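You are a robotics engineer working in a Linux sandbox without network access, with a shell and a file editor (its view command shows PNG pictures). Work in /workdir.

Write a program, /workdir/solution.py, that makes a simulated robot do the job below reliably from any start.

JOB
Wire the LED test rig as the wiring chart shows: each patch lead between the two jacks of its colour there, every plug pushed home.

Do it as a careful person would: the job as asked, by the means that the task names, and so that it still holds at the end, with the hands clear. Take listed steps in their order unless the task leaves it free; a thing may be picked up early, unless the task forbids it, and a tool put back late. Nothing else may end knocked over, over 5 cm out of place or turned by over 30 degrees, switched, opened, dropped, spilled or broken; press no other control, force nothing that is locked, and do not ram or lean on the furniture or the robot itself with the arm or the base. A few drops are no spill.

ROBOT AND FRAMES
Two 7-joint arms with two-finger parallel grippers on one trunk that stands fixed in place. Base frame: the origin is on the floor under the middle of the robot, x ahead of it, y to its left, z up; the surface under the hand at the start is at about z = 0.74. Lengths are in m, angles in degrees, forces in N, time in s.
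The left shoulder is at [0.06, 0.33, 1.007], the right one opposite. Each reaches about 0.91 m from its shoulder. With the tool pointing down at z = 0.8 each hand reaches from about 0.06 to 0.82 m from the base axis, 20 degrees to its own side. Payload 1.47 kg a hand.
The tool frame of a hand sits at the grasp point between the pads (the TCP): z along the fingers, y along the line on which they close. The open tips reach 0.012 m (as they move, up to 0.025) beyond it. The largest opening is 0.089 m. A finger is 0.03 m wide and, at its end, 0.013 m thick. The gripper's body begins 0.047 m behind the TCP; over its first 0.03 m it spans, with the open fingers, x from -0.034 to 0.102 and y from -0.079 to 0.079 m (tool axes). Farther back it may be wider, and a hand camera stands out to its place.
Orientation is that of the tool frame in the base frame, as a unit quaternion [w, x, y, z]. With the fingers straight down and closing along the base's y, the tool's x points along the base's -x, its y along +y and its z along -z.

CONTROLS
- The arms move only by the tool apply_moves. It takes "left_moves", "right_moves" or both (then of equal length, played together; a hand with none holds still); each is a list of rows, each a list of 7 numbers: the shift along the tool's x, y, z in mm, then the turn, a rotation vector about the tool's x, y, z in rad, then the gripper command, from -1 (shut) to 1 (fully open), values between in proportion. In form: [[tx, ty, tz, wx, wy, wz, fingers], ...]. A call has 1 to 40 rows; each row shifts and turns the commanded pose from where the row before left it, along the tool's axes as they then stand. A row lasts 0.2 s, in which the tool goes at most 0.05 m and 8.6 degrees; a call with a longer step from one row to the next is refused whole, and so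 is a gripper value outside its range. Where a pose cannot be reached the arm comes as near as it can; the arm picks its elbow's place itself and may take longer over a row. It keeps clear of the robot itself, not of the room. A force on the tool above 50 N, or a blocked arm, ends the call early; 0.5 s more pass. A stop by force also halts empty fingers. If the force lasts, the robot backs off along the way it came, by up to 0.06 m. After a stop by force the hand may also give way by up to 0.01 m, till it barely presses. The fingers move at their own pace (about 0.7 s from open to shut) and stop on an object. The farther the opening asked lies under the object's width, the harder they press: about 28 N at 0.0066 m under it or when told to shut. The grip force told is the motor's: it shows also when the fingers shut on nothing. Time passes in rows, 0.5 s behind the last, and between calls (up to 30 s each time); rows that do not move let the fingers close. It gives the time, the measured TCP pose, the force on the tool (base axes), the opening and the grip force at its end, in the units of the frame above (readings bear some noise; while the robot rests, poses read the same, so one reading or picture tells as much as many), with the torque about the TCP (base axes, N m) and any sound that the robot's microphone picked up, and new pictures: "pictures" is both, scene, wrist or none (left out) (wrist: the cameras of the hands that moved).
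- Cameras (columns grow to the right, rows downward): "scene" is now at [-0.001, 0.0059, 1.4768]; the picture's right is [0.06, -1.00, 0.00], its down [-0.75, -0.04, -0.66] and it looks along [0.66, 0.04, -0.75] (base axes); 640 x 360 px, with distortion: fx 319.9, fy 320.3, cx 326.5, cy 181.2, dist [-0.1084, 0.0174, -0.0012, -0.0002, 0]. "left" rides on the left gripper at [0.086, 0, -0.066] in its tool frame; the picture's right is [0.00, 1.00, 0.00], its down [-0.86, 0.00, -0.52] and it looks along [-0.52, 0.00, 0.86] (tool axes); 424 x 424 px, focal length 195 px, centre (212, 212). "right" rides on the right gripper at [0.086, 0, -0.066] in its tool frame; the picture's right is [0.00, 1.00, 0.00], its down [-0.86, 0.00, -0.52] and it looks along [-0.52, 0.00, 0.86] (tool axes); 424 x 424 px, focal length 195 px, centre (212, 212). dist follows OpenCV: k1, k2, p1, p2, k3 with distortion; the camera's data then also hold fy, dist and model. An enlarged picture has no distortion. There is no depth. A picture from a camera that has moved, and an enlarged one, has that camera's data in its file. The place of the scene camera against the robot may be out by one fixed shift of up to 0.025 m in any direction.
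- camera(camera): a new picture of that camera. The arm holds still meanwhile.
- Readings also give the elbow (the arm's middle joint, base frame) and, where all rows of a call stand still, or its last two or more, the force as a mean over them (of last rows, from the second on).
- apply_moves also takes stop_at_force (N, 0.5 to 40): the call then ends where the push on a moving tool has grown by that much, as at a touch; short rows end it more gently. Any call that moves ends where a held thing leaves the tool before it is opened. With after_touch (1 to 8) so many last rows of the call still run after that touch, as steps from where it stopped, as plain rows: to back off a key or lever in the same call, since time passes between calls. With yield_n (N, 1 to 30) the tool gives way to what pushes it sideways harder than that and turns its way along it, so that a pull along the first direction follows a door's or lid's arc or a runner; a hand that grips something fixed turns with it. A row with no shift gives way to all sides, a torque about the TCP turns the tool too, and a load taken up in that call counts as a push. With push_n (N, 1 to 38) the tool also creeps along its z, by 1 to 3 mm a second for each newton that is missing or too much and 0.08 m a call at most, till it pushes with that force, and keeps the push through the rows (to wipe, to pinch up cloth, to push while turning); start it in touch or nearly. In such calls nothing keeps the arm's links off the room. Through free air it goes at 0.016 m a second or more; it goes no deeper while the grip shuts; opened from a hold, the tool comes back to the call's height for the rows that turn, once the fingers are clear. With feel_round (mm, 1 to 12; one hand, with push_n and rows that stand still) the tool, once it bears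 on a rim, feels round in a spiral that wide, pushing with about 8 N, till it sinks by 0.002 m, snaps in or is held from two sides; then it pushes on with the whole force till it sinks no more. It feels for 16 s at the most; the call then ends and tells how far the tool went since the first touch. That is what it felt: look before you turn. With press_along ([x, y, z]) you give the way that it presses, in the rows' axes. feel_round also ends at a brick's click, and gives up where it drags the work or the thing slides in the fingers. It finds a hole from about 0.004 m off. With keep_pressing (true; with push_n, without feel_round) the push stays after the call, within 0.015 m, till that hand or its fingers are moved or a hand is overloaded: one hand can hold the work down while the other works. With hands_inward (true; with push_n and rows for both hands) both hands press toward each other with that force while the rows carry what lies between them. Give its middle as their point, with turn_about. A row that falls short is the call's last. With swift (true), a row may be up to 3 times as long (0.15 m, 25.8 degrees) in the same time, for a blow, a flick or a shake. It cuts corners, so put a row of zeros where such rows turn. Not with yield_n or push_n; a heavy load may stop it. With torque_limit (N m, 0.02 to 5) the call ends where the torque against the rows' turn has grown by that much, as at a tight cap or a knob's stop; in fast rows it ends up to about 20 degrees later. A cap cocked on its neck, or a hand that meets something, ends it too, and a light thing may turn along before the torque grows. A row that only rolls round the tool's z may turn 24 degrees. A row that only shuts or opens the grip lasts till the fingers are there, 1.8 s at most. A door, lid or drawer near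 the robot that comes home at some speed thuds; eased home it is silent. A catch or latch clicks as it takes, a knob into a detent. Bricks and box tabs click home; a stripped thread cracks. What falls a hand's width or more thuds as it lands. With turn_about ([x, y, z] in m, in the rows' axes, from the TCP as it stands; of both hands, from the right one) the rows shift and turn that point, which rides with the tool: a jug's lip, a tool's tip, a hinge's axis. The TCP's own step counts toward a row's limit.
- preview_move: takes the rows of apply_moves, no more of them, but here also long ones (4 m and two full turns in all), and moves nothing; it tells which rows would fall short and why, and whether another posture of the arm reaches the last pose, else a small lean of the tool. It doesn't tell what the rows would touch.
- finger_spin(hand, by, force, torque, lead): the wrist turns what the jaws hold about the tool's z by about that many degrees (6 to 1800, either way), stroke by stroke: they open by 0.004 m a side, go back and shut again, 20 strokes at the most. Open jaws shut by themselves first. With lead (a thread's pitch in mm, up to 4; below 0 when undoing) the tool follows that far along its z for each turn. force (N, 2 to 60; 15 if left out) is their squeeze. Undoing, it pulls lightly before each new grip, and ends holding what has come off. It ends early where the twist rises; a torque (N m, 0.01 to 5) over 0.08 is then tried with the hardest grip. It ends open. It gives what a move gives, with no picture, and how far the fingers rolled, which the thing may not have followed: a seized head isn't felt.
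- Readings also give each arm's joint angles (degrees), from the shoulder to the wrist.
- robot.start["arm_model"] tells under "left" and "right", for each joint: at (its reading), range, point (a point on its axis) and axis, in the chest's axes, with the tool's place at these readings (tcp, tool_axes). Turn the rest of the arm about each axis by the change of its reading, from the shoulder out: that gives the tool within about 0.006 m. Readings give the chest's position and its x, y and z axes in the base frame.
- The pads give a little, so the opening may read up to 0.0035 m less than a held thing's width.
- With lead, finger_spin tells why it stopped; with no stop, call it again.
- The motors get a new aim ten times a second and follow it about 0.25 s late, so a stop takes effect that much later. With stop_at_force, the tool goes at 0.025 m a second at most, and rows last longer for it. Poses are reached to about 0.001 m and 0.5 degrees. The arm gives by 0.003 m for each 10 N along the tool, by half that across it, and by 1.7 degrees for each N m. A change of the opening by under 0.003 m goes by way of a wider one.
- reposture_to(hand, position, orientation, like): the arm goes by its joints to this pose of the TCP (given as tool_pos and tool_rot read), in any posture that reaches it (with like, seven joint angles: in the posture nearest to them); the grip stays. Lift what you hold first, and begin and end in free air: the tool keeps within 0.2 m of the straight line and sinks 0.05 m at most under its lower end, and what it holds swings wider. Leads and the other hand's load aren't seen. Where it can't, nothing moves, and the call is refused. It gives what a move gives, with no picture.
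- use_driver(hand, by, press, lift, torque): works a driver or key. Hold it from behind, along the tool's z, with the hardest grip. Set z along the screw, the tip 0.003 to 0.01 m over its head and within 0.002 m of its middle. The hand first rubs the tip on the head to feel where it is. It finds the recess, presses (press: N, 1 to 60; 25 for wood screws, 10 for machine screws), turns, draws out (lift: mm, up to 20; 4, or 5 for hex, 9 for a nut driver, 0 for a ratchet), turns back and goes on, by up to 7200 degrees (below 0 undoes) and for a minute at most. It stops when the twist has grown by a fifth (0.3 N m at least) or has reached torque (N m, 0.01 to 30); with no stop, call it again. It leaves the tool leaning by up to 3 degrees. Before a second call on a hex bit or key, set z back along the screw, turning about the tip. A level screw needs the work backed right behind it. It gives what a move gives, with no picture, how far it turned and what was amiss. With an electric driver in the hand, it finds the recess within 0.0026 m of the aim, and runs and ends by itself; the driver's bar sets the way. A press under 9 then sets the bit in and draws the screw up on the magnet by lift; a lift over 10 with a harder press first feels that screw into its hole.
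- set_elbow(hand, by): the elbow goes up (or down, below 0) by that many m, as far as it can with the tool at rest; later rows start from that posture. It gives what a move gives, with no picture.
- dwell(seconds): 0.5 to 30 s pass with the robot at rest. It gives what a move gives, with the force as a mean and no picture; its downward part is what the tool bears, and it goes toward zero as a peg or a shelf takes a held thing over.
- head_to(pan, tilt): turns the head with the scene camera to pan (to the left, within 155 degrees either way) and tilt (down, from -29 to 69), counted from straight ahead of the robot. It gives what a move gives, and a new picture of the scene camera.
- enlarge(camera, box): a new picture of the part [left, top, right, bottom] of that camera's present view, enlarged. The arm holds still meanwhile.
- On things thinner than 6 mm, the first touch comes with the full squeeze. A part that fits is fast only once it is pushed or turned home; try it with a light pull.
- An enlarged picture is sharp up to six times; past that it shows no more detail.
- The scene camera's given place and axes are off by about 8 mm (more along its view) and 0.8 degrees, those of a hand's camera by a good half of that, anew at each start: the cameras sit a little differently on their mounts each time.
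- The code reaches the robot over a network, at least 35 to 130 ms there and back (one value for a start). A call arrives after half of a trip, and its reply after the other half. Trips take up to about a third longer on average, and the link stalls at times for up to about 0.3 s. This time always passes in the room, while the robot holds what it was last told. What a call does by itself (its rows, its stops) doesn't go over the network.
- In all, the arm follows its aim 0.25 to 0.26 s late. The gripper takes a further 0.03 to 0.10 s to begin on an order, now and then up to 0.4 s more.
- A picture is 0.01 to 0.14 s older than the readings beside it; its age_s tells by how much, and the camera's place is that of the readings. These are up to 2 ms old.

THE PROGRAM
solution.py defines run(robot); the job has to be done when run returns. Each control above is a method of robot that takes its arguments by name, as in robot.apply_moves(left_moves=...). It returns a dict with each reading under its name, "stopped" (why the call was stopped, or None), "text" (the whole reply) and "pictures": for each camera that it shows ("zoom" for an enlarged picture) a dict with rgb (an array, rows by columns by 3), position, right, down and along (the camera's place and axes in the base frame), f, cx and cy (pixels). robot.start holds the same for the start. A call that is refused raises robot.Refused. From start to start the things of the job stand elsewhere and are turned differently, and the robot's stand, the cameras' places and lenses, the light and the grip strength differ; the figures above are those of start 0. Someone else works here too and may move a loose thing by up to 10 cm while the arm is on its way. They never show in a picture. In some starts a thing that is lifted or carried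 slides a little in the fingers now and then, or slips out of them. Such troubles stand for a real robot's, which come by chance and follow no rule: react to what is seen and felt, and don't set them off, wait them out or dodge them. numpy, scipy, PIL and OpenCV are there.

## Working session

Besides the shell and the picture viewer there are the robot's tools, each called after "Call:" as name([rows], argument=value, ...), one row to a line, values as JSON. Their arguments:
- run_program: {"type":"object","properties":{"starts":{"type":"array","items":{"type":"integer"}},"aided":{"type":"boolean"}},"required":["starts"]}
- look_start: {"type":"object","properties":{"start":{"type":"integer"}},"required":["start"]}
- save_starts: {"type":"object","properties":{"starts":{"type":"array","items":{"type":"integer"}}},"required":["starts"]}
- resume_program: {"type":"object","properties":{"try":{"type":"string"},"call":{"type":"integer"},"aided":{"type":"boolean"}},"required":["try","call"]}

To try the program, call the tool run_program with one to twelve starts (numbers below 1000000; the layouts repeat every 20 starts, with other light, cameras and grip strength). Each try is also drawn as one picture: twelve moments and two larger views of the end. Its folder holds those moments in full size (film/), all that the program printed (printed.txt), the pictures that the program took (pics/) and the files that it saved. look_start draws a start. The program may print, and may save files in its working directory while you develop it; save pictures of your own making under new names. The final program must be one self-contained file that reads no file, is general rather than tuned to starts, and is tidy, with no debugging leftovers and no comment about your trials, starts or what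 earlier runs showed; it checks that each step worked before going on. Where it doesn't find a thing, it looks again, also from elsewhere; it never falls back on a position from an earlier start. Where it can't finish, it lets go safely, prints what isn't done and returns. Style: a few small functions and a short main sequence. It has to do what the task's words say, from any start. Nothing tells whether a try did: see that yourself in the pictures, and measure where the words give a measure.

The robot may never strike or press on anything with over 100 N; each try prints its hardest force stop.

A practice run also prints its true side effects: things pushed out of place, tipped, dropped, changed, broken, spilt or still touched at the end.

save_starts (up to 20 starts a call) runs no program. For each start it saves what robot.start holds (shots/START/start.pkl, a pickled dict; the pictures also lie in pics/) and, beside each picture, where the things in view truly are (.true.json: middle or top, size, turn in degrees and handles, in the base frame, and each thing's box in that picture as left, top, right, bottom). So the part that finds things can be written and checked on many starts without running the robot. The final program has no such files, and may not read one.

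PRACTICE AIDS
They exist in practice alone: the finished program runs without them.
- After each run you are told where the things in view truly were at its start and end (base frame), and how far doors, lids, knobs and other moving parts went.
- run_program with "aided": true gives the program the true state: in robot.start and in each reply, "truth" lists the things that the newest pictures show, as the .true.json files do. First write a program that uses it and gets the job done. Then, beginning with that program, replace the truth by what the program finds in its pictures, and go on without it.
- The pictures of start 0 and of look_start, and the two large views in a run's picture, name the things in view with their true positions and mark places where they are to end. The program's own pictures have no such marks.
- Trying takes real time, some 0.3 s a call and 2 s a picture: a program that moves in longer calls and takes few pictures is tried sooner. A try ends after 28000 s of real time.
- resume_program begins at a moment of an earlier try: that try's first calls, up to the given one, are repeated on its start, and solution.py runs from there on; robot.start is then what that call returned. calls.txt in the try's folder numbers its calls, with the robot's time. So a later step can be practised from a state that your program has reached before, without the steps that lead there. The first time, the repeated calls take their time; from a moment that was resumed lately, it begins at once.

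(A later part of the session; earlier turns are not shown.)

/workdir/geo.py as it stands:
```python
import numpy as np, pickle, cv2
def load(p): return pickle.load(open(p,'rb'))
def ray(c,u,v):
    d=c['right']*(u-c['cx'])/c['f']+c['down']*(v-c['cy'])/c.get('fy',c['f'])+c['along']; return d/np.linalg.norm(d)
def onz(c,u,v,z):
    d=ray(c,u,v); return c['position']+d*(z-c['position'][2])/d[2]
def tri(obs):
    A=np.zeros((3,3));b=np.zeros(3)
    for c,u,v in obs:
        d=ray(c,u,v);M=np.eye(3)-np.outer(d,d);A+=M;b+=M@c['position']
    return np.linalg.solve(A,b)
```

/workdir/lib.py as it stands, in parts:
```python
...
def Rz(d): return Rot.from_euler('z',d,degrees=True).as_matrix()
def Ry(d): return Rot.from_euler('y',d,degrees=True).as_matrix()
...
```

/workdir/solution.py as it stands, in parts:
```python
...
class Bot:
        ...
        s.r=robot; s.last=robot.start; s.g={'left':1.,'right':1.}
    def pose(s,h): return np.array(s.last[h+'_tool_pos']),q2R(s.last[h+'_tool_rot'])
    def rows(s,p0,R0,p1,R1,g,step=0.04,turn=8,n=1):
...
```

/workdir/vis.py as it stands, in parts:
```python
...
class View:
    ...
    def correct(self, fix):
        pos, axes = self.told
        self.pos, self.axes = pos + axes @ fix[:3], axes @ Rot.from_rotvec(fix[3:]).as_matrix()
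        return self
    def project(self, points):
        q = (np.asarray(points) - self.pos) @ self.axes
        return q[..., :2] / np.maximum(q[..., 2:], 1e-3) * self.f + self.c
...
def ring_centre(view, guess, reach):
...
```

```bash
cd /workdir; cat > t1.py <<'E'
from vis import *; import pickle,sys
from geo import load
np.set_printoptions(precision=2,suppress=True,linewidth=200)
OFF=np.array([.198,.150,.082,.034,-.034,-.082,-.150,-.198])
for st in (0,3,13):
    d=f'runs/005_start{st}/'; C=load(d+'C.pkl'); J=C+np.outer(OFF,[0,1,0])
    for hi,h in enumerate(('left','right')):
        obs=[]
        for i in range(6):
            v=View(load(d+f'{h}{i}.pkl')); sc=[]
            for k in range(8):
                uv=v.project(J[k])
                if min(uv)<15 or max(uv)>409: sc.append(-1);continue
                p,s=ring_centre(v,J[k],0.018); sc.append(s)
                if s>0.68: obs.append((hi,v,k,v.project(p),i))
        for mode,use in ((0,range(6)),(-.5,range(6)),(-.5,(0,2,4)),(-.5,(2,3,4))):
          def res(x):
            out=[v.correct(x[24:]).project(J[k]+x[3*k:3*k+3])+mode-uv for hi,v,k,uv,i in obs if i in use]
            return np.concatenate(out+[x*3])
          r=least_squares(res,np.zeros(30),loss='cauchy',f_scale=0.3,x_scale=0.001)
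          x=r.x; e=r.fun[:-30].reshape(-1,2); X=x[:24].reshape(8,3)*1000
          print(st,h[0],mode,len(use),'pct',np.percentile(np.abs(e),[50,90]),X[1],X[6],x[24:]*[1000,1000,1000,57.3,57.3,57.3])
E
python3 t1.py
```

```text
0 l 0 6 pct [0.03 0.09] [1.14 0.68 1.14] [0.6  0.84 0.94] [2.53 1.41 7.27 0.51 0.31 0.22]
0 l -0.5 6 pct [0.03 0.07] [1.08 0.61 1.13] [0.8  0.83 0.87] [1.92 0.9  7.44 0.54 0.31 0.17]
0 l -0.5 3 pct [0.01 0.04] [-0.99  0.21 -0.13] [5.6  0.38 1.8 ] [ 2.01  3.88  8.46  1.28  0.3  -1.16]
0 l -0.5 3 pct [0.01 0.03] [1.62 1.19 0.77] [-0.5   0.13  0.36] [1.84 0.71 6.62 0.44 0.34 0.52]
0 r 0 6 pct [0.05 0.11] [1.15 1.4  0.05] [ 0.74  0.68 -0.53] [ 1.99  2.88 -3.66  0.06 -0.57 -0.06]
0 r -0.5 6 pct [0.05 0.12] [1.2  1.56 0.12] [ 0.73  0.62 -0.55] [ 1.41  2.34 -3.88  0.08 -0.58 -0.03]
0 r -0.5 3 pct [0.03 0.09] [-6.07 -0.54 -0.89] [3.96 0.44 0.96] [ 0.8  -2.88 -4.36 -1.13 -0.46 -1.99]
0 r -0.5 3 pct [0.01 0.03] [-0.68 -2.33 -0.39] [ 1.82  2.48 -0.06] [ 2.04  1.11  0.67 -0.16 -0.7  -0.6 ]
3 l 0 6 pct [0.04 0.13] [-0.64  0.54  1.27] [-0.57  0.11  1.3 ] [ 7.03  2.8  -2.37 -0.09  0.06  0.29]
3 l -0.5 6 pct [0.05 0.12] [-0.72  0.47  1.26] [-0.32  0.08  1.22] [ 6.36  2.17 -2.2  -0.09  0.07  0.23]
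3 l -0.5 3 pct [0.02 0.06] [0.57 1.41 1.93] [-3.4  -0.97  0.71] [ 6.49  0.77 -4.6  -0.45  0.04  1.07]
3 l -0.5 3 pct [0.02 0.07] [-0.73  2.23  1.4 ] [-0.39 -2.72  1.57] [ 7.22  1.66 -6.49 -0.21 -0.1   0.23]
3 r 0 6 pct [0.04 0.09] [-0.44  0.2  -0.69] [-0.44 -0.31 -0.97] [ 2.69 -1.75  4.21 -0.09 -0.14 -0.18]
3 r -0.5 6 pct [0.05 0.1 ] [-0.4   0.31 -0.59] [-0.44 -0.38 -1.03] [ 2.16 -2.27  4.03 -0.07 -0.15 -0.15]
3 r -0.5 3 pct [0.01 0.04] [3.71 1.29 0.01] [-2.2  -0.19 -1.93] [ 2.13 -0.03  4.33  0.47 -0.14  0.97]
3 r -0.5 3 pct [0.01 0.03] [-0.47 -3.43 -1.2 ] [-0.17  1.45 -1.33] [ 2.51 -2.16  9.   -0.06 -0.21 -0.23]
13 l 0 6 pct [0.04 0.08] [0.87 0.49 1.26] [0.99 0.56 0.99] [ 0.08  0.03  0.54 -0.22 -0.14  0.05]
13 l -0.5 6 pct [0.03 0.08] [0.81 0.42 1.24] [1.2  0.56 0.92] [-0.54 -0.5   0.72 -0.2  -0.14  0.  ]
13 l -0.5 3 pct [0.01 0.05] [-1.09 -0.14  0.25] [5.57 0.34 1.7 ] [-0.39  2.35  1.91  0.47 -0.16 -1.21]
13 l -0.5 3 pct [0.01 0.04] [2.2  0.19 1.29] [-1.79  2.21 -0.23] [-0.58 -1.84  2.22 -0.57 -0.14  0.84]
13 r 0 6 pct [0.06 0.14] [0.53 1.25 0.11] [ 0.96  0.56 -0.27] [-0.63 -1.19 -2.06 -0.04  0.54 -0.11]
13 r -0.5 6 pct [0.06 0.14] [0.56 1.35 0.2 ] [ 0.96  0.5  -0.32] [-1.17 -1.69 -2.22 -0.01  0.52 -0.09]
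13 r -0.5 3 pct [0.03 0.1 ] [-0.62  5.33 -0.2 ] [ 1.57 -1.53 -0.21] [-1.2  -2.93 -7.2  -0.3   0.52 -0.41]
13 r -0.5 3 pct [0.01 0.04] [1.29 0.94 0.36] [ 0.94  1.   -0.23] [-0.55 -1.74 -1.25  0.03  0.41  0.05]
```

```bash
cd /workdir
cat > kin.py <<'E'
import numpy as np,pickle
from scipy.spatial.transform import Rotation as Rot
from scipy.optimize import least_squares
M=pickle.load(open('/workdir/shots/0/start.pkl','rb'))['arm_model']
def fk(h,q):
    m=M[h]; T=np.eye(4); pts=[]; axs=[]
    for p,a,q0,qi in zip(m['point'],m['axis'],m['at'],q):
        p=np.array(p)+[0,0,1.0071]; a=np.array(a)/np.linalg.norm(a)
        pts.append(T[:3,:3]@p+T[:3,3]); axs.append(T[:3,:3]@a)
        R=Rot.from_rotvec(a*np.radians(qi-q0)).as_matrix(); E=np.eye(4);E[:3,:3]=R;E[:3,3]=p-R@p; T=T@E
    return T[:3,:3]@(np.array(m['tcp'])+[0,0,1.0071])+T[:3,3],T[:3,:3]@np.array(m['tool_axes']).T,np.array(pts),np.array(axs)
def att(yaw,pitch): return Rot.from_euler('ZY',[yaw,-pitch],degrees=True).as_matrix()@np.diag([1.,-1,-1])
def ik(h,p,R,q0,w=1e-4,j1=None):
    rng=np.array(M[h]['range']);q0=np.array(q0,float)
    def res(q):
        pp,RR,_,_=fk(h,q); return np.r_[pp-p,0.2*Rot.from_matrix(R.T@RR).as_rotvec(),w*np.radians(q-q0),0 if j1 is None else 0.05*np.radians(q[0]-j1)]
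    r=least_squares(res,np.clip(q0,rng[:,0]+1,rng[:,1]-1),bounds=(rng[:,0],rng[:,1])); return r.x,np.linalg.norm(r.fun[:6])
E
python3 - <<'E'
from kin import *
np.set_printoptions(precision=2,suppress=True,linewidth=200)
for name,p,R,q0 in [('ready',[.38,.42,1.0],att(-90,0),[-60,35,70,125,20,70,-90]),('pick near',[.376,.22,.77],att(-90,-25),[-60,35,70,125,20,70,-90]),('pick far',[.63,.05,.77],att(-90,-25),[0,50,20,90,0,70,-90]),('ins near',[.572,.21,.815],att(0,65),[-30,50,50,125,-40,-50,0]),('ins far',[.672,-.217,.815],att(-15,65),[30,50,20,105,0,-50,0])]:
    for j1 in (-90,-60,-30,0,30,60):
        q,e=ik('left',np.array(p),R,q0,j1=j1)
        if e<0.002:
            _,_,P,_=fk('left',q); print(name,np.round(q),'elbow',P[3],'wrist',P[5])
E
```

```text
ready [ -90.  -57.   52.  134.   41.   89. -146.] elbow [0.1  0.1  1.19] wrist [0.34 0.36 1.25]
ready [ -60.  -36.   36.  137.   21.   74. -126.] elbow [0.02 0.2  1.27] wrist [0.32 0.38 1.25]
ready [ -30.  -29.   12.  138.    6.   71. -111.] elbow [-0.02  0.27  1.29] wrist [0.31 0.39 1.25]
ready [ -0. -29. -13. 138.  -7.  71. -99.] elbow [-0.04  0.34  1.29] wrist [0.31 0.41 1.25]
ready [ 30. -37. -37. 137. -22.  75. -85.] elbow [-0.05  0.43  1.27] wrist [0.3  0.43 1.25]
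ready [ 60. -58. -52. 134. -42.  90. -65.] elbow [-0.02  0.55  1.19] wrist [0.31 0.45 1.25]
pick near [-30.  16.  60. 144. -46.  53. -23.] elbow [0.17 0.34 1.28] wrist [0.35 0.18 1.02]
pick near [ -0.   9.  30. 145. -37.  47. -30.] elbow [0.15 0.3  1.29] wrist [0.34 0.18 1.02]
pick near [ 30.   8.  -0. 145. -31.  45. -34.] elbow [0.14 0.28 1.29] wrist [0.33 0.17 1.02]
pick near [ 60.   9. -30. 146. -26.  43. -38.] elbow [0.13 0.27 1.29] wrist [0.33 0.17 1.02]
pick far [   3.   89.   91.   57. -103.  113.  -33.] elbow [0.35 0.26 1.01] wrist [0.59 0.   1.02]
pick far [ 30.  59.   6.  60. -27.  77. -46.] elbow [0.3  0.19 1.11] wrist [ 0.57 -0.01  1.02]
pick far [ 60.  71. -54.  60.  29.  78. -71.] elbow [0.24 0.1  1.07] wrist [ 0.56 -0.03  1.  ]
ins near [-30.  69.  59. 139.  20. -87. -52.] elbow [0.33 0.43 1.09] wrist [0.33 0.15 0.88]
ins near [ -0.  44.  26. 142.  25. -75. -16.] elbow [0.3  0.31 1.18] wrist [0.32 0.19 0.85]
ins near [ 30.  40.  -6. 144.  23. -67.   6.] elbow [0.26 0.22 1.2 ] wrist [0.32 0.22 0.85]
ins near [ 60.  48. -37. 147.  17. -61.  31.] elbow [0.21 0.13 1.17] wrist [0.32 0.25 0.86]
```

```bash
cd /workdir; cat > p1_vision.py <<'E'
"""Wire the LED test rig as its wiring chart shows.

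The head camera reads the chart and finds the jacks; each hand camera is then calibrated on
those jacks. A plug is taken from the bench with the hand leaning toward its pin, stood
upright by pitching the hand, pushed into its jack from the front and tried with a light pull.
Lengths are in metres and angles in degrees.
"""
import itertools
from collections import namedtuple

import cv2
import numpy as np
from scipy.optimize import least_squares, linear_sum_assignment
from scipy.spatial.transform import Rotation

UP = np.array([0.0, 0.0, 1.0])
BENCH_Z = 0.74

# The rig: four boxes in a row, each with a red jack on the left and a black one on the right.
BOX_PITCH, BOX_HEIGHT, JACK_GAP = 0.116, 0.047, 0.048
JACK_ALONG = np.array([(1.5 - box) * BOX_PITCH + side * JACK_GAP / 2 for box in range(4) for side in (1, -1)])

# A plug: a rounded square body with the pin at one end and a boot for the cable at the other.
BODY_HALF, BODY_ROUND = np.array([0.016, 0.0065, 0.0065]), 0.002
PIN_LENGTH, BOOT_LENGTH, CABLE_LENGTH = 0.017, 0.007, 0.32

# For each colour: its hue, how far the hue may stray, and the least saturation.
COLOURS = {"red": (-3, 14, 0.36), "yellow": (52, 16, 0.33), "green": (140, 30, 0.27), "blue": (226, 11, 0.42)}

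# A plug's pose: the middle of its body, and axes with x toward the pin and z toward the hand.
Plug = namedtuple("Plug", "centre axes")


def unit(vector):
    return vector / np.linalg.norm(vector)


def turn(order, *angles):
    return Rotation.from_euler(order, angles if len(angles) > 1 else angles[0], degrees=True).as_matrix()


def heading(vector):
    return float(np.degrees(np.arctan2(vector[1], vector[0])))


# ---------------------------------------------------------------- pictures

class View:
    """A picture with its camera's pose, corrected by a shift and a turn in the camera's own axes."""

    def __init__(self, picture, fix=np.zeros(6)):
        self.rgb, self.f = picture.get("rgb"), float(picture["f"])
        self.middle = np.array([picture["cx"], picture["cy"]]) - 0.5
        axes = np.column_stack([picture["right"], picture["down"], picture["along"]])
        self.told = np.array(picture["position"], float), Rotation.from_matrix(axes).as_matrix()
        self.correct(fix)

    def correct(self, fix):
        position, axes = self.told
        self.position = position + axes @ fix[:3]
        self.axes = axes @ Rotation.from_rotvec(fix[3:]).as_matrix()
        return self

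    def project(self, points):
        local = (np.asarray(points) - self.position) @ self.axes
        return local[..., :2] / np.maximum(local[..., 2:], 1e-3) * self.f + self.middle

    def pixels_per_metre(self, points):
        return self.f / np.maximum((np.asarray(points) - self.position) @ self.axes[:, 2], 1e-3)

    def on_level(self, pixel, z):
        ray = self.axes @ np.append((np.asarray(pixel) - self.middle) / self.f, 1.0)
        return self.position + ray * (z - self.position[2]) / min(ray[2], -1e-3)

    def shows(self, point, margin=8):
        pixel = self.project(point)
        return bool(np.all(pixel > margin) and np.all(pixel < np.array(self.rgb.shape[1::-1]) - margin))

    def sample(self, points):
        pixels = self.project(points).astype(np.float32)
        return cv2.remap(self.rgb, pixels[..., 0], pixels[..., 1], cv2.INTER_CUBIC)


def colour_mask(rgb, colour):
    hue, spread, least = COLOURS[colour]
    hsv = cv2.cvtColor(cv2.GaussianBlur(rgb.astype(np.float32) / 255, (0, 0), 0.6), cv2.COLOR_RGB2HSV)
    near = np.abs((hsv[..., 0] - hue + 180) % 360 - 180) < spread
    return (near & (hsv[..., 1] > least) & (hsv[..., 2] > 0.12)).astype(np.uint8)


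def disc(diameter):
    size = max(1, int(diameter) | 1)
    return cv2.getStructuringElement(cv2.MORPH_ELLIPSE, (size, size))


def blobs(mask):
    """The middle, area, width and height of each patch of a mask."""
    _, _, stats, middles = cv2.connectedComponentsWithStats(mask)
    return [(middle, s[4], s[2], s[3]) for middle, s in zip(middles[1:], stats[1:])]


def level_grid(centre, half, step):
    offsets = np.arange(-half, half + step / 2, step)
    x, y = np.meshgrid(offsets, offsets, indexing="ij")
    return centre + np.stack([x, y, np.zeros_like(x)], -1)


# ---------------------------------------------------------------- the rig and its chart

def find_ring(view, guess, reach):
    """The middle of the concentric rings near a guessed jack, and how ring-like it is (0 to 1)."""
    step, radius = 0.0005, 19
    points = level_grid(guess, reach + 0.012, step)
    flat = np.sqrt(cv2.GaussianBlur(view.sample(points).astype(np.float32), (0, 0), 1.2))
    along_x, along_y = np.gradient(flat, axis=(0, 1))
    edges = ((along_x + 1j * along_y) ** 2).sum(-1)
    edges /= np.sqrt(np.abs(edges)) + 1e-6
    span = np.arange(-radius, radius + 1)
    spokes = span[:, None] + 1j * span[None, :]
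    window = (np.abs(spokes) > 3) & (np.abs(spokes) < radius)
    radial = window * np.exp(2j * np.angle(spokes))

    def gather(field, kernel):
        return cv2.filter2D(field.astype(np.float32), -1, kernel.astype(np.float32))

    score = gather(edges.real, radial.real) + gather(edges.imag, radial.imag)
    score /= gather(np.abs(edges), window) + 0.02 * window.sum()
    inner = score[24:-24, 24:-24]
    i, j = np.add(np.unravel_index(inner.argmax(), inner.shape), 24)
    peaks = [0.5 * (a - c) / min(a - 2 * b + c, -1e-9) for a, b, c in (score[i - 1:i + 2, j], score[i, j - 1:j + 2])]
    return points[i, j] + step * np.append(np.clip(peaks, -0.5, 0.5), 0), float(score[i, j])


def sight_jacks(view, jacks, reach):
    """The pixel of each jack that is clearly seen near its expected place, by the jack's number."""
    rings = {k: find_ring(view, jack, reach) for k, jack in enumerate(jacks) if view.shows(jack, 15)}
    return {k: view.project(ring) for k, (ring, score) in rings.items() if score > 0.66}


def find_jack_row(view):
    """The eight jacks from left to right, found by their four evenly spaced red rings; or None."""
    spots = []
    for middle, area, _, _ in blobs(colour_mask(view.rgb, "red")):
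        spot = view.on_level(middle, BENCH_Z + BOX_HEIGHT)
        if 2e-5 < area / view.pixels_per_metre(spot) ** 2 < 3e-4:
            spots.append(spot)
    for left, right in itertools.permutations(spots, 2):
        row = (left - right) / (3 * BOX_PITCH)
        if abs(np.linalg.norm(row) - 1) < 0.06 and row[1] > 0.6:
            jacks = left + np.outer(JACK_ALONG - JACK_ALONG[0], row)
            if all(min(np.linalg.norm(spot - jack) for spot in spots) < 0.006 for jack in jacks[2:6:2]):
                return jacks
    return None


def calibrate(sightings, jacks):
    """A camera's correction and the jacks' places that best explain its (view, pixels) sightings."""
    def place(x):
        return jacks + x[6:9] + np.outer(JACK_ALONG, x[9:12])

    def errors(x):
        misses = [(view.correct(x[:6]).project(place(x)[list(seen)]) - list(seen.values())).ravel()
                  for view, seen in sightings]
        return np.concatenate(misses + [3 * x])

    fit = least_squares(errors, np.zeros(12), loss="soft_l1", f_scale=0.3, x_scale=1e-3)
    fit = least_squares(errors, fit.x, loss="cauchy", f_scale=0.2, x_scale=1e-3)
    return fit.x[:6], place(fit.x), float(np.percentile(np.abs(fit.fun[:-12]), 75))


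def chart_dots(rgb):
    """The chart's row of eight terminal dots from left to right, each as (pixel, colour); or None."""
    for size in (7, 5, 9, 11, 13):
        dots = []
        for colour in COLOURS:
            solid = cv2.morphologyEx(colour_mask(rgb, colour), cv2.MORPH_OPEN, disc(size))
            dots += [(middle, colour) for middle, area, width, height in blobs(solid)
                     if max(width, height) < min(3.2 * size, 1.5 * min(width, height)) and area > 0.6 * width * height]
        for (first, _), (last, _) in itertools.combinations(dots, 2):
            length, (dx, dy) = np.linalg.norm(last - first), unit(last - first + 1e-9)
            row = sorted((dot for dot in dots if abs((dot[0] - first) @ (-dy, dx)) < 0.01 * length), key=lambda d: d[0][0])
            if sorted(colour for _, colour in row) == sorted(2 * list(COLOURS)):
                gaps = np.diff([pixel[0] for pixel, _ in row])
                if gaps.max() < 1.7 * gaps.min():
                    return row
    return None


def paint_between(rgb, pixels):
    """The colour halfway between each pair of pixels, relative to the brightest of them."""
    middles = np.reshape(pixels, (4, 2, 2)).mean(1)
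    paints = np.array([np.median(cv2.getRectSubPix(rgb, (5, 5), tuple(map(float, m))), axis=(0, 1)) for m in middles])
    return paints / paints.max()


def read_wiring(chart, rig, jacks):
    """For each colour its two jacks' numbers, or None. Panels and boxes are paired by their paint."""
    dots = chart_dots(chart.rgb)
    if dots is None:
        return None
    panels = paint_between(chart.rgb, [pixel for pixel, _ in dots])
    boxes = paint_between(rig.rgb, rig.project(jacks))
    box_of = linear_sum_assignment(np.linalg.norm(panels[:, None] - boxes[None], axis=2))[1]
    return {colour: [int(2 * box_of[n // 2] + n % 2) for n, dot in enumerate(dots) if dot[1] == colour]
            for colour in COLOURS}


# ---------------------------------------------------------------- plugs in pictures

CORNERS = np.array(list(itertools.product((-1, 1), repeat=3))) * (BODY_HALF - BODY_ROUND)
EDGES = np.array([(a, a + bit) for a in range(8) for bit in (1, 2, 4) if not a & bit])
BOOT = np.array([[-BODY_HALF[0], 0, 0], [-BODY_HALF[0] - BOOT_LENGTH + 0.001, 0, 0]])
BOOT_RADII = np.array([0.0037, 0.0028])
FAN = np.array([(np.cos(a), np.sin(a)) for a in np.linspace(0, np.pi, 8, endpoint=False)])


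def outside_hull(view, balls, radii, edges, pixels):
    """How many pixels each pixel lies outside the outline of the hull round some balls."""
    middles = view.project(balls)
    sides = (middles[edges[:, 1]] - middles[edges[:, 0]])[:, ::-1] * (1, -1) + 1e-9
    normals = np.vstack([sides / np.linalg.norm(sides, axis=1, keepdims=True), FAN])
    normals = np.vstack([normals, -normals])
    extent = (middles @ normals.T + (radii * view.pixels_per_metre(balls))[:, None]).max(0)
    return (pixels @ normals.T - extent).max(1)


def outside_plug(view, plug, pixels):
    """How far each pixel lies outside the coloured part of a plug, in metres at the plug."""
    body = outside_hull(view, plug.centre + CORNERS @ plug.axes.T, BODY_ROUND, EDGES, pixels)
    boot = outside_hull(view, plug.centre + BOOT @ plug.axes.T, BOOT_RADII, np.array([(0, 1)]), pixels)
    return np.minimum(body, boot) / view.pixels_per_metre(plug.centre)


def plug_mask(view, colour, near):
    """The mask of a colour, with gleams on a plug near the given point filled in."""
    return cv2.morphologyEx(colour_mask(view.rgb, colour), cv2.MORPH_CLOSE, disc(0.002 * view.pixels_per_metre(near)))


def outline(view, mask, plug):
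    """Points on the edge of a mask, round the place of a plug."""
    contours = cv2.findContours(mask, cv2.RETR_LIST, cv2.CHAIN_APPROX_NONE)[0]
    points = np.vstack([np.zeros((0, 2))] + [c[:, 0] for c in contours if len(c) > 12])
    points = points[np.all((points > 0) & (points < np.array(mask.shape[::-1]) - 1), axis=1)]
    points = points[np.abs(outside_plug(view, plug, points)) < 0.008]
    return points[::1 + len(points) // 250]


def fit_plug(shots, guess, leeway):
    """The plug whose outline best matches the (view, mask) shots.

    leeway: how far it may shift along (m) and turn about (degrees) each axis of the guess."""
    scale = np.concatenate([leeway[:3], np.radians(leeway[3:])])

    def moved(x):
        change = x * scale
        return Plug(guess.centre + guess.axes @ change[:3], guess.axes @ Rotation.from_rotvec(change[3:]).as_matrix())

    def errors(x, outlines, tolerance):
        misses = [(outside_plug(view, moved(x), points) + 0.5 / view.pixels_per_metre(guess.centre)) / tolerance
                  for (view, _), points in zip(shots, outlines)]
        return np.concatenate([np.sign(m) * np.sqrt(np.log1p(m ** 2)) for m in misses] + [x])

    x = np.zeros(6)
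    for tolerance in (0.003, 0.0012, 0.0005):
        outlines = [outline(view, mask, moved(x)) for view, mask in shots]
        x = least_squares(errors, x, args=(outlines, tolerance), max_nfev=12, ftol=1e-3).x
    return moved(x)


def match(view, mask, plug):
    """How well a mask fills the plug's outline and leaves its surroundings empty (1 at best)."""
    reach = 0.03 * view.pixels_per_metre(plug.centre)
    span = np.linspace(-reach, reach, 60)
    pixels = np.rint(view.project(plug.centre) + np.stack(np.meshgrid(span, span), -1).reshape(-1, 2)).astype(int)
    pixels = pixels[np.all((pixels >= 0) & (pixels < mask.shape[::-1]), axis=1)]
    distance, coloured = outside_plug(view, plug, pixels), mask[pixels[:, 1], pixels[:, 0]]
    inside, around = coloured[distance < -0.0005], coloured[(distance > 0.001) & (distance < 0.004)]
    return float(inside.mean() - around.mean()) if len(inside) > 20 and len(around) > 20 else 0.0


def plugs_in(view, colour, resting_place):
    """The lying plugs of a colour that a view shows; resting_place(view, pixel) tells where one could be."""
    mask = plug_mask(view, colour, view.on_level(np.array(view.rgb.shape[1::-1]) / 2, BENCH_Z))
    size = view.pixels_per_metre(view.on_level(np.array(view.rgb.shape[1::-1]) / 2, BENCH_Z))
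    found = []
    for middle, area, _, _ in blobs(cv2.morphologyEx(mask, cv2.MORPH_OPEN, disc(0.007 * size))):
        centre = resting_place(view, middle)
        if centre is None or not 1.2e-4 < area / view.pixels_per_metre(centre) ** 2 < 9e-4:
            continue
        guess = max((Plug(centre, turn("z", yaw)) for yaw in range(0, 360, 15)), key=lambda p: match(view, mask, p))
        fits = [fit_plug([(view, mask)], Plug(centre, guess.axes @ turn("z", flip)), (0.01, 0.01, 0.0003, 1, 1, 30))
                for flip in (0, 180)]
        plug = max(fits, key=lambda p: match(view, mask, p))
        if match(view, mask, plug) > 0.6:
            found.append(plug)
    return found
E
cat > t1.py <<'E'
from p1_vision import *
from geo import load
import time
np.set_printoptions(precision=4,suppress=True,linewidth=200)
for st in (0,2,3,13):
    d=f'runs/005_start{st}/'; C=load(d+'C.pkl'); T=load(d+'truth.pkl')
    z0,z1,z2=[View(load(d+f'sz{i}.pkl')) for i in range(3)]
    J=find_jack_row(z2); print(st,J.mean(0)-C, len(sight_jacks(z0,J,0.01)), read_wiring(z1,z0,J))
    rest=lambda v,px:v.on_level(px,0.7465)
    t=time.time()
    for col in COLOURS:
        for v in (z2,View(load(d+'left0.pkl'))):
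            P=plugs_in(v,col,rest)
            TT=np.array([t['centre'] for t in T if t['name']==col+' banana plug'])
            print('  ',col,[(np.round((p.centre+p.axes[:,0]*0.0085-TT[np.linalg.norm(TT-p.centre,axis=1).argmin()])[:2]*1000).tolist(),round(heading(p.axes[:,0])),round(match(v,plug_mask(v,col,p.centre),p),2)) for p in P],end='')
        print()
    print(time.time()-t)
E
python3 t1.py
```

```text
0 [0.0103 0.007  0.    ] 8 {'red': [0, 4], 'yellow': [5, 6], 'green': [2, 7], 'blue': [1, 3]}
   red [([9.0, 8.0], -92, 0.95), ([12.0, 6.0], 87, 0.96)]   red [([-1.0, -9.0], -91, 0.94), ([-1.0, 1.0], 91, 0.94), ([553.0, 71.0], 21, 0.67)]
   yellow [([10.0, 9.0], -90, 0.95), ([-23.0, -147.0], 171, 0.94), ([12.0, 6.0], 87, 0.93)]   yellow [([1118.0, -152.0], 38, 0.64)]
   green [([10.0, 8.0], -89, 0.94), ([12.0, 6.0], 90, 0.94)]   green [([1.0, 0.0], 92, 0.94), ([1.0, -9.0], -90, 0.95)]
   blue [([212.0, 41.0], 1, 0.64), ([201.0, 186.0], -154, 0.67), ([10.0, 9.0], -91, 0.95), ([12.0, 6.0], 88, 0.94)]   blue [([-1.0, 8.0], -91, 0.69), ([-1.0, -0.0], 90, 0.92)]
5.106860399246216
2 [-0.0245 -0.0099  0.    ] 8 {'red': [0, 4], 'yellow': [5, 6], 'green': [2, 7], 'blue': [1, 3]}
   red [([-23.0, -5.0], -90, 0.94), ([-19.0, -14.0], 89, 0.93)]   red [([5.0, 1.0], 92, 0.94), ([4.0, 18.0], 90, 0.9), ([961.0, 181.0], 78, 0.9)]
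   yellow [([-47.0, -143.0], 169, 0.68), ([-21.0, -4.0], -89, 0.94), ([-17.0, -11.0], 90, 0.94)]   yellow [([1025.0, -103.0], 127, 0.84), ([1028.0, 64.0], 141, 0.78)]
   green [([-24.0, -5.0], -89, 0.92), ([-21.0, -15.0], 91, 0.91)]   green [([6.0, -0.0], 92, 0.91), ([5.0, -3.0], -88, 0.95)]
   blue [([-22.0, -4.0], -86, 0.92), ([-18.0, -14.0], 92, 0.91)]   blue [([4.0, 0.0], 94, 0.94), ([3.0, -2.0], -86, 0.93), ([234.0, 165.0], -121, 0.62)]
5.321426153182983
3 [-0.023   0.0039 -0.    ] 8 {'red': [0, 4], 'yellow': [5, 6], 'green': [2, 7], 'blue': [1, 3]}
   red [([-21.0, 3.0], 91, 0.94), ([-22.0, 5.0], -88, 0.96)]   red [([-2.0, -9.0], 92, 0.93), ([-1.0, -4.0], -90, 0.91), ([423.0, 1.0], 85, 0.68)]
   yellow [([105.0, 191.0], -139, 0.9), ([-21.0, 3.0], 90, 0.95), ([-21.0, 6.0], -89, 0.94), ([-50.0, -146.0], 171, 0.91)]   yellow [([-3.0, -24.0], -88, 0.99), ([455.0, -15.0], -115, 0.71), ([763.0, -104.0], -116, 0.62)]
   green [([-22.0, 2.0], 89, 0.93), ([-23.0, 5.0], -91, 0.96)]   green [([-1.0, -5.0], -91, 0.93), ([-3.0, -9.0], 89, 0.94)]
   blue [([198.0, 204.0], -169, 0.64), ([-22.0, 6.0], -86, 0.95), ([-21.0, 2.0], 93, 0.94)]   blue [([226.0, 191.0], -127, 0.78)]
5.182585954666138
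13 [0.0202 0.0029 0.    ] 8 {'red': [0, 4], 'yellow': [5, 6], 'green': [2, 7], 'blue': [1, 3]}
   red [([110.0, -281.0], 132, 0.67), ([17.0, 1.0], -89, 0.96), ([18.0, 5.0], 90, 0.94)]   red [([-0.0, 2.0], 91, 0.96), ([0.0, 12.0], -90, 0.8), ([427.0, 62.0], 98, 0.91), ([707.0, 227.0], 20, 0.72)]
   yellow [([151.0, 150.0], -174, 0.61), ([16.0, 2.0], -88, 0.91), ([16.0, 6.0], 93, 0.95)]   yellow [([469.0, -33.0], -114, 0.69)]
   green [([18.0, 2.0], -89, 0.94), ([19.0, 6.0], 90, 0.94)]   green [([1.0, 2.0], 90, 0.96), ([1.0, 2.0], -90, 0.95)]
   blue [([266.0, 226.0], 2, 0.64), ([16.0, 2.0], -84, 0.95), ([16.0, 5.0], 94, 0.95)]   blue [([-1.0, 2.0], 96, 0.95)]
5.09993314743042
```

```bash
cd /workdir
python3 - <<'E'
s=open('p1_vision.py').read()
s=s.replace('''def calibrate(sightings, jacks):
    """A camera's correction and the jacks' places that best explain its (view, pixels) sightings."""
    def place(x):
        return jacks + x[6:9] + np.outer(JACK_ALONG, x[9:12])
''','''def calibrate(sightings, jacks, jacks_known=False):
    """A camera's correction and the jacks' places that best explain its (view, pixels) sightings."""
    def place(x):
        return jacks if jacks_known else jacks + x[6:9] + np.outer(JACK_ALONG, x[9:12])
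''').replace("misses + [3 * x]","misses + [8 * x]")
open('p1_vision.py','w').write(s)
E
cat > p2_robot.py <<'E'


# ---------------------------------------------------------------- the robot

LEAN = 25.0
FINGER_CORNER = np.array([0.015, 0.0, 0.025])
FULL_OPENING = 0.089
PARK_JOINTS = [0, -25, 0, 135, 0, 70, -100]

# A hand's pose: at yaw 0 and pitch 0 the fingers point down with the camera ahead; pitch raises them forward.
Pose = namedtuple("Pose", "position yaw pitch")


class Setback(Exception):
    """A step did not work out."""


def attitude(yaw, pitch):
    return turn("ZY", yaw, -pitch) @ np.diag([1.0, -1.0, -1.0])


def raised(pose, height):
    return pose._replace(position=pose.position + height * UP)


class Rig:
    """The row of jacks, with axes toward the back, the left and up."""

    def __init__(self, jacks):
        self.jacks, self.centre = jacks, jacks.mean(0)
        self.yaw = heading(jacks[0] - jacks[-1]) - 90
        self.axes = turn("z", self.yaw)

    def local(self, points):
        return (points - self.centre) @ self.axes

    def point(self, offsets):
        return self.centre + np.asarray(offsets) @ self.axes.T

    def region(self, back, left, up):
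        return self.point(list(itertools.product(back, left, up)))

    def resting_place(self, view, pixel):
        """Where a plug seen at this pixel would lie: on a box, on the bench, or None if far from the rig."""
        on_box = view.on_level(pixel, self.centre[2] + BODY_HALF[2])
        back, left, _ = self.local(on_box)
        if -0.02 < back < 0.09 and abs(left) < 2 * BOX_PITCH:
            return on_box
        on_bench = view.on_level(pixel, self.centre[2] - BOX_HEIGHT + BODY_HALF[2])
        back, left, _ = self.local(on_bench)
        return on_bench if -0.4 < back < 0.09 and abs(left) < 0.36 else None


def zoom(robot, camera, whole, points, fix):
    """An enlarged view of the given points; whole is the camera's present view."""
    pixels = whole.project(points)
    size = np.array(robot.start["pictures"][camera]["rgb"].shape[1::-1])
    low, high = np.clip(pixels.min(0), 0, size - 40), np.clip(pixels.max(0), 0, size)
    box = [int(v) for v in (*low, *np.maximum(high, low + 40))]
    return View(robot.enlarge(camera=camera, box=box)["pictures"]["zoom"], fix)


class Head:
    def __init__(self, robot):
        self.robot, self.fix, self.whole = robot, np.zeros(6), None

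    def face(self, pan, tilt):
        self.whole = View(self.robot.head_to(pan=pan, tilt=tilt)["pictures"]["scene"], self.fix)

    def look(self, points):
        return zoom(self.robot, "scene", self.whole.correct(self.fix), points, self.fix)


class Hand:
    def __init__(self, robot, name):
        self.robot, self.name, self.side = robot, name, 1 if name == "left" else -1
        self.reply, self.opening = robot.start, FULL_OPENING
        self.fix, self.rig = np.zeros(6), None
        self.lens = View(robot.start["pictures"][name])
        self.mount = self.axes.T @ (self.lens.position - self.position), self.axes.T @ self.lens.axes

    @property
    def position(self):
        return np.array(self.reply[self.name + "_tool_pos"])

    @property
    def axes(self):
        w, x, y, z = self.reply[self.name + "_tool_rot"]
        return Rotation.from_quat([x, y, z, w]).as_matrix()

    @property
    def pose(self):
        """The measured pose, with the yaw counted the way round that this wrist can turn."""
        axes, least = self.axes, -180 - 30 * self.side
        yaw = (heading(axes[:, 1]) + 90 - least) % 360 + least
        forward, _, up = turn("z", -yaw) @ axes[:, 2]
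        return Pose(self.position, yaw, float(np.degrees(np.arctan2(forward, -up))))

    @property
    def width(self):
        return self.reply[self.name + "_gripper_width"]

    def rows(self, goals, step):
        """The rows that lead from the measured pose through the goals."""
        rows, start, position, axes = [], self.pose, self.position, self.axes
        for goal in goals:
            sweep = np.hypot(goal.yaw - start.yaw, goal.pitch - start.pitch)
            count = int(max(np.linalg.norm(goal.position - start.position) / step, sweep / 7.5)) + 1
            for share in np.arange(1, count + 1) / count:
                there = Pose(*(a + share * (b - a) for a, b in zip(start, goal)))
                spin = Rotation.from_matrix(axes.T @ attitude(there.yaw, there.pitch)).as_rotvec()
                spin *= min(1.0, np.radians(8.5) / (np.linalg.norm(spin) + 1e-9))
                rows.append([*(1000 * axes.T @ (there.position - position)), *spin])
                position, axes = there.position, axes @ Rotation.from_rotvec(spin).as_matrix()
            start = goal
        return rows

    def moves(self, rows):
        fingers = 2 * self.opening / FULL_OPENING - 1
        return {self.name + "_moves": [[float(v) for v in row] + [fingers] for row in rows]}

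    def play(self, rows, **options):
        """Run the rows; tell whether they ran to their end."""
        for first in range(0, len(rows), 40):
            self.reply = self.robot.apply_moves(**self.moves(rows[first:first + 40]), **options)
            if self.reply["stopped"]:
                return False
        return True

    def glide(self, *goals, step=0.035, **options):
        return self.play(self.rows(goals, step) + [[0] * 6] * 2, **options)

    def go(self, *goals, within=0.01, **options):
        """Move through the goals and make sure of having arrived."""
        for _ in range(3):
            if not self.glide(*goals, **options):
                break
            goals = goals[-1:]
            if np.linalg.norm(self.position - goals[0].position) < within:
                return
        if np.linalg.norm(self.position - goals[-1].position) > max(within, 0.002):
            raise Setback(f"the {self.name} hand did not get where it was sent")

    def grip(self, opening):
        self.opening = opening
        self.play([[0] * 6] * 3)

    def park(self):
        """Go up and aside, out of the head camera's view, into a known posture."""
        home = Pose(np.array([0.38, 0.42 * self.side, 1.02]), -90.0 * self.side, 0.0)
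        here = self.pose
        above = raised(here, max(0.0, home.position[2] - 0.06 - here.position[2]))
        self.glide(above, home._replace(yaw=here.yaw) if abs(here.yaw) > 150 else home)
        x, y, z, w = Rotation.from_matrix(attitude(home.yaw, home.pitch)).as_quat()
        self.reply = self.robot.reposture_to(hand=self.name, position=home.position.tolist(),
                                             orientation=[w, x, y, z], like=PARK_JOINTS)

    def aimed_at(self, target, distance, yaw, pitch):
        """The pose in which the hand's camera looks straight at a target from a distance."""
        offset, axes = self.mount
        return Pose(target - attitude(yaw, pitch) @ (offset + distance * axes[:, 2]), yaw, pitch)

    def look(self, centre=None, reach=0.04):
        """The hand camera's whole view, or an enlarged one round a point."""
        if centre is None:
            return View(self.robot.camera(camera=self.name)["pictures"][self.name], self.fix)
        offset, axes = self.mount
        self.lens.told = self.position + self.axes @ offset, self.axes @ axes
        self.lens.correct(self.fix)
        corners = centre + reach * np.array([[-1, -1, 0], [1, 1, 0]]) @ self.lens.axes.T
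        return zoom(self.robot, self.name, self.lens, corners, self.fix)


# ---------------------------------------------------------------- getting to know the rig

def survey(head):
    """Find the rig and read its chart with the head camera."""
    for pan, tilt in ((-3, 48), (-20, 48), (15, 48), (-3, 38), (-3, 58)):
        head.face(pan, tilt)
        ahead = head.whole.on_level(head.whole.middle, BENCH_Z)
        jacks = find_jack_row(head.look(level_grid(ahead, 0.2, 0.4).reshape(-1, 3) + [[0, -0.2, 0], [0, 0.2, 0]] * 2))
        if jacks is None:
            continue
        rig = Rig(jacks)
        head.face(heading(rig.centre), tilt)
        close = head.look(rig.region((-0.03, 0.09), (-0.26, 0.26), (0,)))
        seen = sight_jacks(close, jacks, 0.01)
        wiring = read_wiring(head.look(rig.region((0.12, 0.26), (-0.3, 0.3), (0.02, 0.24))), close, jacks)
        if len(seen) >= 6 and wiring:
            return rig, wiring, (close, seen)
    raise Setback("the rig and its chart were not found")


def learn_rig(hand, rough):
    """Look at the jacks from several sides; this fixes both their places and the camera's seat."""
    sightings = []
    views = ((-135, 20, 0.1), (-90, 25, 0.1), (-80, -15, 0.12), (-45, 40, 0.08), (0, 60, 0.08), (-15, 50, 0.0))
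    for yaw, pitch, along in views:
        target = rough.point((-0.05 if yaw < -60 else 0, along * hand.side, 0))
        hand.glide(hand.aimed_at(target, 0.24, rough.yaw + yaw * hand.side, pitch))
        view = hand.look()
        sightings.append((view, sight_jacks(view, rough.jacks, 0.02) ))
    hand.fix, jacks, miss = calibrate([s for s in sightings if s[1]], rough.jacks)
    hand.rig = Rig(jacks)
    hand.park()
    print(hand.name, np.round(hand.fix * 1000, 1), np.round(hand.rig.centre, 4), round(miss, 2), [len(s[1]) for s in sightings])


# ---------------------------------------------------------------- one plug

def grasp_pose(plug, hand):
    pin = plug.axes[:, 0]
    least = -180 - 30 * hand.side
    yaw = (heading(-pin) - least) % 360 + least
    corner = plug.centre - pin * (BODY_HALF[0] - 0.0005) - UP * (BODY_HALF[2] - 0.0012)
    return Pose(corner - attitude(yaw, -LEAN) @ FINGER_CORNER, yaw, -LEAN)


def examine(hand, colour, plug):
    """Find a lying plug exactly, by a look from above and one from the pose before the grasp."""
    for _ in range(3):
        yaw = grasp_pose(plug, hand).yaw
        over = hand.aimed_at(plug.centre, 0.2, yaw, 10)
        hand.go(raised(over, 0.04), over)
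        top = hand.look(plug.centre, 0.08)
        seen = plugs_in(top, colour, hand.rig.resting_place)
        if not seen:
            break
        plug = min(seen, key=lambda p: np.linalg.norm(p.centre - plug.centre))
        hand.go(raised(grasp_pose(plug, hand), 0.06))
        shots = [(view, plug_mask(view, colour, plug.centre)) for view in (top, hand.look(plug.centre))]
        plug = fit_plug(shots, plug, (0.01, 0.01, 0.01, 30, 10, 20))
        if min(match(view, mask, plug) for view, mask in shots) > 0.6:
            return plug
    raise Setback(f"the {colour} plug was not where it had been seen")


def pick(hand, colour, plug):
    """Take a plug by its body; return its pose in the tool's axes."""
    hand.opening = 0.022
    plug = examine(hand, colour, plug)
    NOTE("examined", colour=colour, plug=plug)
    grasp = grasp_pose(plug, hand)
    hand.go(raised(grasp, 0.018), within=0.0006)
    hand.glide(grasp, step=0.004, stop_at_force=5)
    NOTE("down", err=hand.position - grasp.position)
    hand.grip(0.0)
    if not 0.010 < hand.width < 0.015:
        raise Setback(f"the fingers did not close on the {colour} plug")
    centre = hand.axes.T @ (plug.centre - hand.position) * (1, 0, 1)
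    pin = unit(hand.axes.T @ plug.axes[:, 0] * (1, 0, 1))
    return Plug(centre, np.column_stack([pin, (0, 1, 0), np.cross(pin, (0, 1, 0))]))


def upright(held, tip, yaw):
    """The hand's pose in which the held plug stands upright with its pin's tip at the given point."""
    pin = held.axes[:, 0]
    pitch = float(np.degrees(np.arctan2(-pin[0], pin[2])))
    return Pose(tip - attitude(yaw, pitch) @ (held.centre + pin * (BODY_HALF[0] + PIN_LENGTH)), yaw, pitch)


def plug_in(hand, colour, held, number):
    rig, jack = hand.rig, hand.rig.jacks[number]
    yaw = rig.yaw + float(np.clip(heading(jack - (0.06, 0.33 * hand.side, 0)) * 0.4, -15, 15))
    here = hand.pose
    lifted = here._replace(position=here.position + attitude(here.yaw, 0)[:, 0] * 0.015 + 0.05 * UP)
    hand.go(lifted, step=0.02)
    NOTE("lifted", held=held, view=hand.look(hand.position + hand.axes @ held.centre, 0.025))
    hand.go(upright(held, jack + rig.axes @ (-0.07, 0, 0.02), yaw), step=0.02)
    NOTE("staged", held=held, view=hand.look(hand.position + hand.axes @ held.centre, 0.025))
    hand.go(upright(held, jack + rig.axes @ (-0.03, 0, 0.004), yaw), upright(held, jack + 0.004 * UP, yaw), step=0.015, within=0.0005)
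    NOTE("hover", held=held, jack=jack, view=hand.look(hand.position + hand.axes @ held.centre, 0.025))
    hand.glide(upright(held, jack - 0.012 * UP, yaw), step=0.002, stop_at_force=6)
    NOTE("entered", tip=hand.position + hand.axes @ (held.centre + held.axes[:, 0] * 0.033) - jack)
    hand.play([[0] * 6] * 3, push_n=20, feel_round=4, press_along=held.axes[:, 0].tolist())
    NOTE("pushed", tip=hand.position + hand.axes @ (held.centre + held.axes[:, 0] * 0.033) - jack)
    hand.glide(raised(hand.pose, 0.003), step=0.0005, stop_at_force=3)
    NOTE("pulled", tip=hand.position + hand.axes @ (held.centre + held.axes[:, 0] * 0.033) - jack)
    hand.grip(0.024)
    here = hand.pose
    hand.go(here._replace(position=here.position - 0.07 * hand.axes[:, 2]), step=0.02)


def loose_plugs(head, rig, colour):
    view = head.look(rig.region((-0.3, 0.1), (-0.3, 0.3), (-BOX_HEIGHT,)))
    return plugs_in(view, colour, rig.resting_place)


def run(robot):
    head, hands = Head(robot), [Hand(robot, "left"), Hand(robot, "right")]
    for hand in hands:
        hand.park()
    rough, wiring, sighting = survey(head)
    for hand in hands:
        learn_rig(hand, rough)
        rough = hand.rig
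    rig = Rig((hands[0].rig.jacks + hands[1].rig.jacks) / 2)
    head.fix = calibrate([sighting], rig.jacks, jacks_known=True)[0]
    for colour in ("green", "red", "blue", "yellow"):
        free = sorted(wiring[colour])
        while free:
            plugs = [p for p in loose_plugs(head, rig, colour) if p.centre[2] < rig.centre[2] - 0.02 and abs(rig.local(p.centre)[1]) < 0.3 and rig.local(p.centre)[0] < -0.03]
            plugs.sort(key=lambda p: -p.centre[1])
            NOTE("loose", colour=colour, plugs=plugs)
            if len(plugs) != len(free):
                print("plugs", colour, len(plugs), free)
                break
            first = 0 if len(free) == 1 else min((0, 1), key=lambda i: np.linalg.norm(rig.jacks[free[i]] - plugs[1 - i].centre))
            hand = hands[0 if plugs[first].axes[1, 0] > 0 else 1]
            number = free.pop(first)
            try:
                plug_in(hand, colour, pick(hand, colour, plugs[first]), number)
            except Setback as setback:
                print(setback)
                hand.grip(0.024)
            hand.park()
    NOTE("end", view=head.look(rig.region((-0.2, 0.1), (-0.27, 0.27), (-BOX_HEIGHT, 0.05))))
E
cat > dbg.py <<'E'


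import pickle, traceback
_LOG = []
def _plain(v):
    if isinstance(v, View): return {"view": dict(rgb=None, f=v.f, middle=v.middle, position=v.position, axes=v.axes)}
    if isinstance(v, (Plug, Pose)): return tuple(v)
    if isinstance(v, list): return [_plain(x) for x in v]
    return v
def NOTE(tag, **kw):
    _LOG.append(("note", tag, {k: _plain(v) for k, v in kw.items()}))
class _Logger:
    def __init__(self, robot):
        self._r, self.start, self.Refused = robot, robot.start, robot.Refused
        _LOG.append(("start", {}, robot.start))
    def __getattr__(self, name):
        def call(**kw):
            try:
                r = getattr(self._r, name)(**kw)
            except self._r.Refused as e:
                _LOG.append(("refused", (name, kw), str(e))); raise
            _LOG.append((name, kw, r)); return r
        return call
_run = run
def run(robot):
    try:
        _run(_Logger(robot))
    except Exception:
        traceback.print_exc(limit=-3)
    finally:
        pickle.dump(_LOG, open("log.pkl", "wb"))
E
cat > build.sh <<'E'
#!/bin/bash
cd /workdir
if [ "$1" = dbg ]; then cat p1_vision.py p2_robot.py dbg.py > solution.py; else cat p1_vision.py p2_robot.py | grep -v '^ *NOTE(' > solution.py; fi
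python3 -c "import ast;ast.parse(open('solution.py').read())"
E
chmod +x build.sh; ./build.sh dbg
```

```text
(no output)
```

Call:
run_program(starts=[0], aided=true)

```text
start 0: the program ran to its end; ended at 460 s after 231 calls; force stops 0; side effects: pressed on grey bench with the arm or base; picture: runs/006_start0/film.png
truly, at the start (base frame, m): red patch lead middle [0.592, 0.003, 0.743]; red banana plug middle [0.594, 0.195, 0.746], turned -82.0 degrees; red banana plug middle [0.59, -0.19, 0.746], turned -80.0 degrees; yellow patch lead middle [0.503, -0.027, 0.743]; yellow banana plug middle [0.508, 0.166, 0.746], turned -108.0 degrees; yellow banana plug middle [0.498, -0.219, 0.746], turned -81.0 degrees; green patch lead middle [0.632, -0.003, 0.743]; green banana plug middle [0.628, 0.19, 0.746], turned -75.0 degrees; green banana plug middle [0.636, -0.195, 0.746], turned -72.0 degrees; blue patch lead middle [0.558, -0.019, 0.743]; blue banana plug middle [0.558, 0.173, 0.746], turned -109.0 degrees; blue banana plug middle [0.556, -0.212, 0.746], turned -77.0 degrees; smoothing capacitor middle [0.515, 0.276, 0.765], turned -90.0 degrees; heat sink middle [0.595, 0.28, 0.791], turned -90.0 degrees; smoothing capacitor middle [0.515, 0.33, 0.765], turned -90.0 degrees; fuse carrier middle [0.595, 0.333, 0.765], turned -90.0 degrees
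truly, at the end (base frame, m): red patch lead middle [0.723, 0.042, 0.889]; red banana plug middle [0.699, 0.162, 0.808], turned -20.0 degrees; red banana plug middle [0.698, -0.072, 0.808], turned -158.0 degrees; yellow patch lead middle [0.755, -0.174, 0.867]; yellow banana plug middle [0.72, -0.118, 0.796], turned -113.0 degrees; yellow banana plug middle [0.694, -0.185, 0.808], turned -173.0 degrees; green patch lead middle [0.652, -0.182, 0.789]; green banana plug middle [0.651, -0.062, 0.747], turned 94.0 degrees; green banana plug middle [0.553, -0.271, 0.746], turned 118.0 degrees; blue patch lead middle [0.768, 0.051, 0.847]; blue banana plug middle [0.698, 0.116, 0.807], turned -12.0 degrees; blue banana plug middle [0.714, -0.034, 0.762], turned -95.0 degrees; yellow duster middle [0.449, -0.442, 0.76]; square rectifier middle [0.515, 0.384, 0.755], turned -90.0 degrees; smoothing capacitor middle [0.515, 0.33, 0.765], turned -90.0 degrees; smoothing capacitor middle [0.515, 0.276, 0.765], turned -90.0 degrees
left [ 1.8  1.2  7.6 10.5  5.4  1.1] [ 0.697  -0.0342  0.788 ] 0.13 [7, 6, 4, 8, 7, 8]
right [ 1.2  1.4 -4.  -1.8 -9.9 -3.3] [ 0.6966 -0.0338  0.7869] 0.1 [7, 6, 5, 7, 7, 7]
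```

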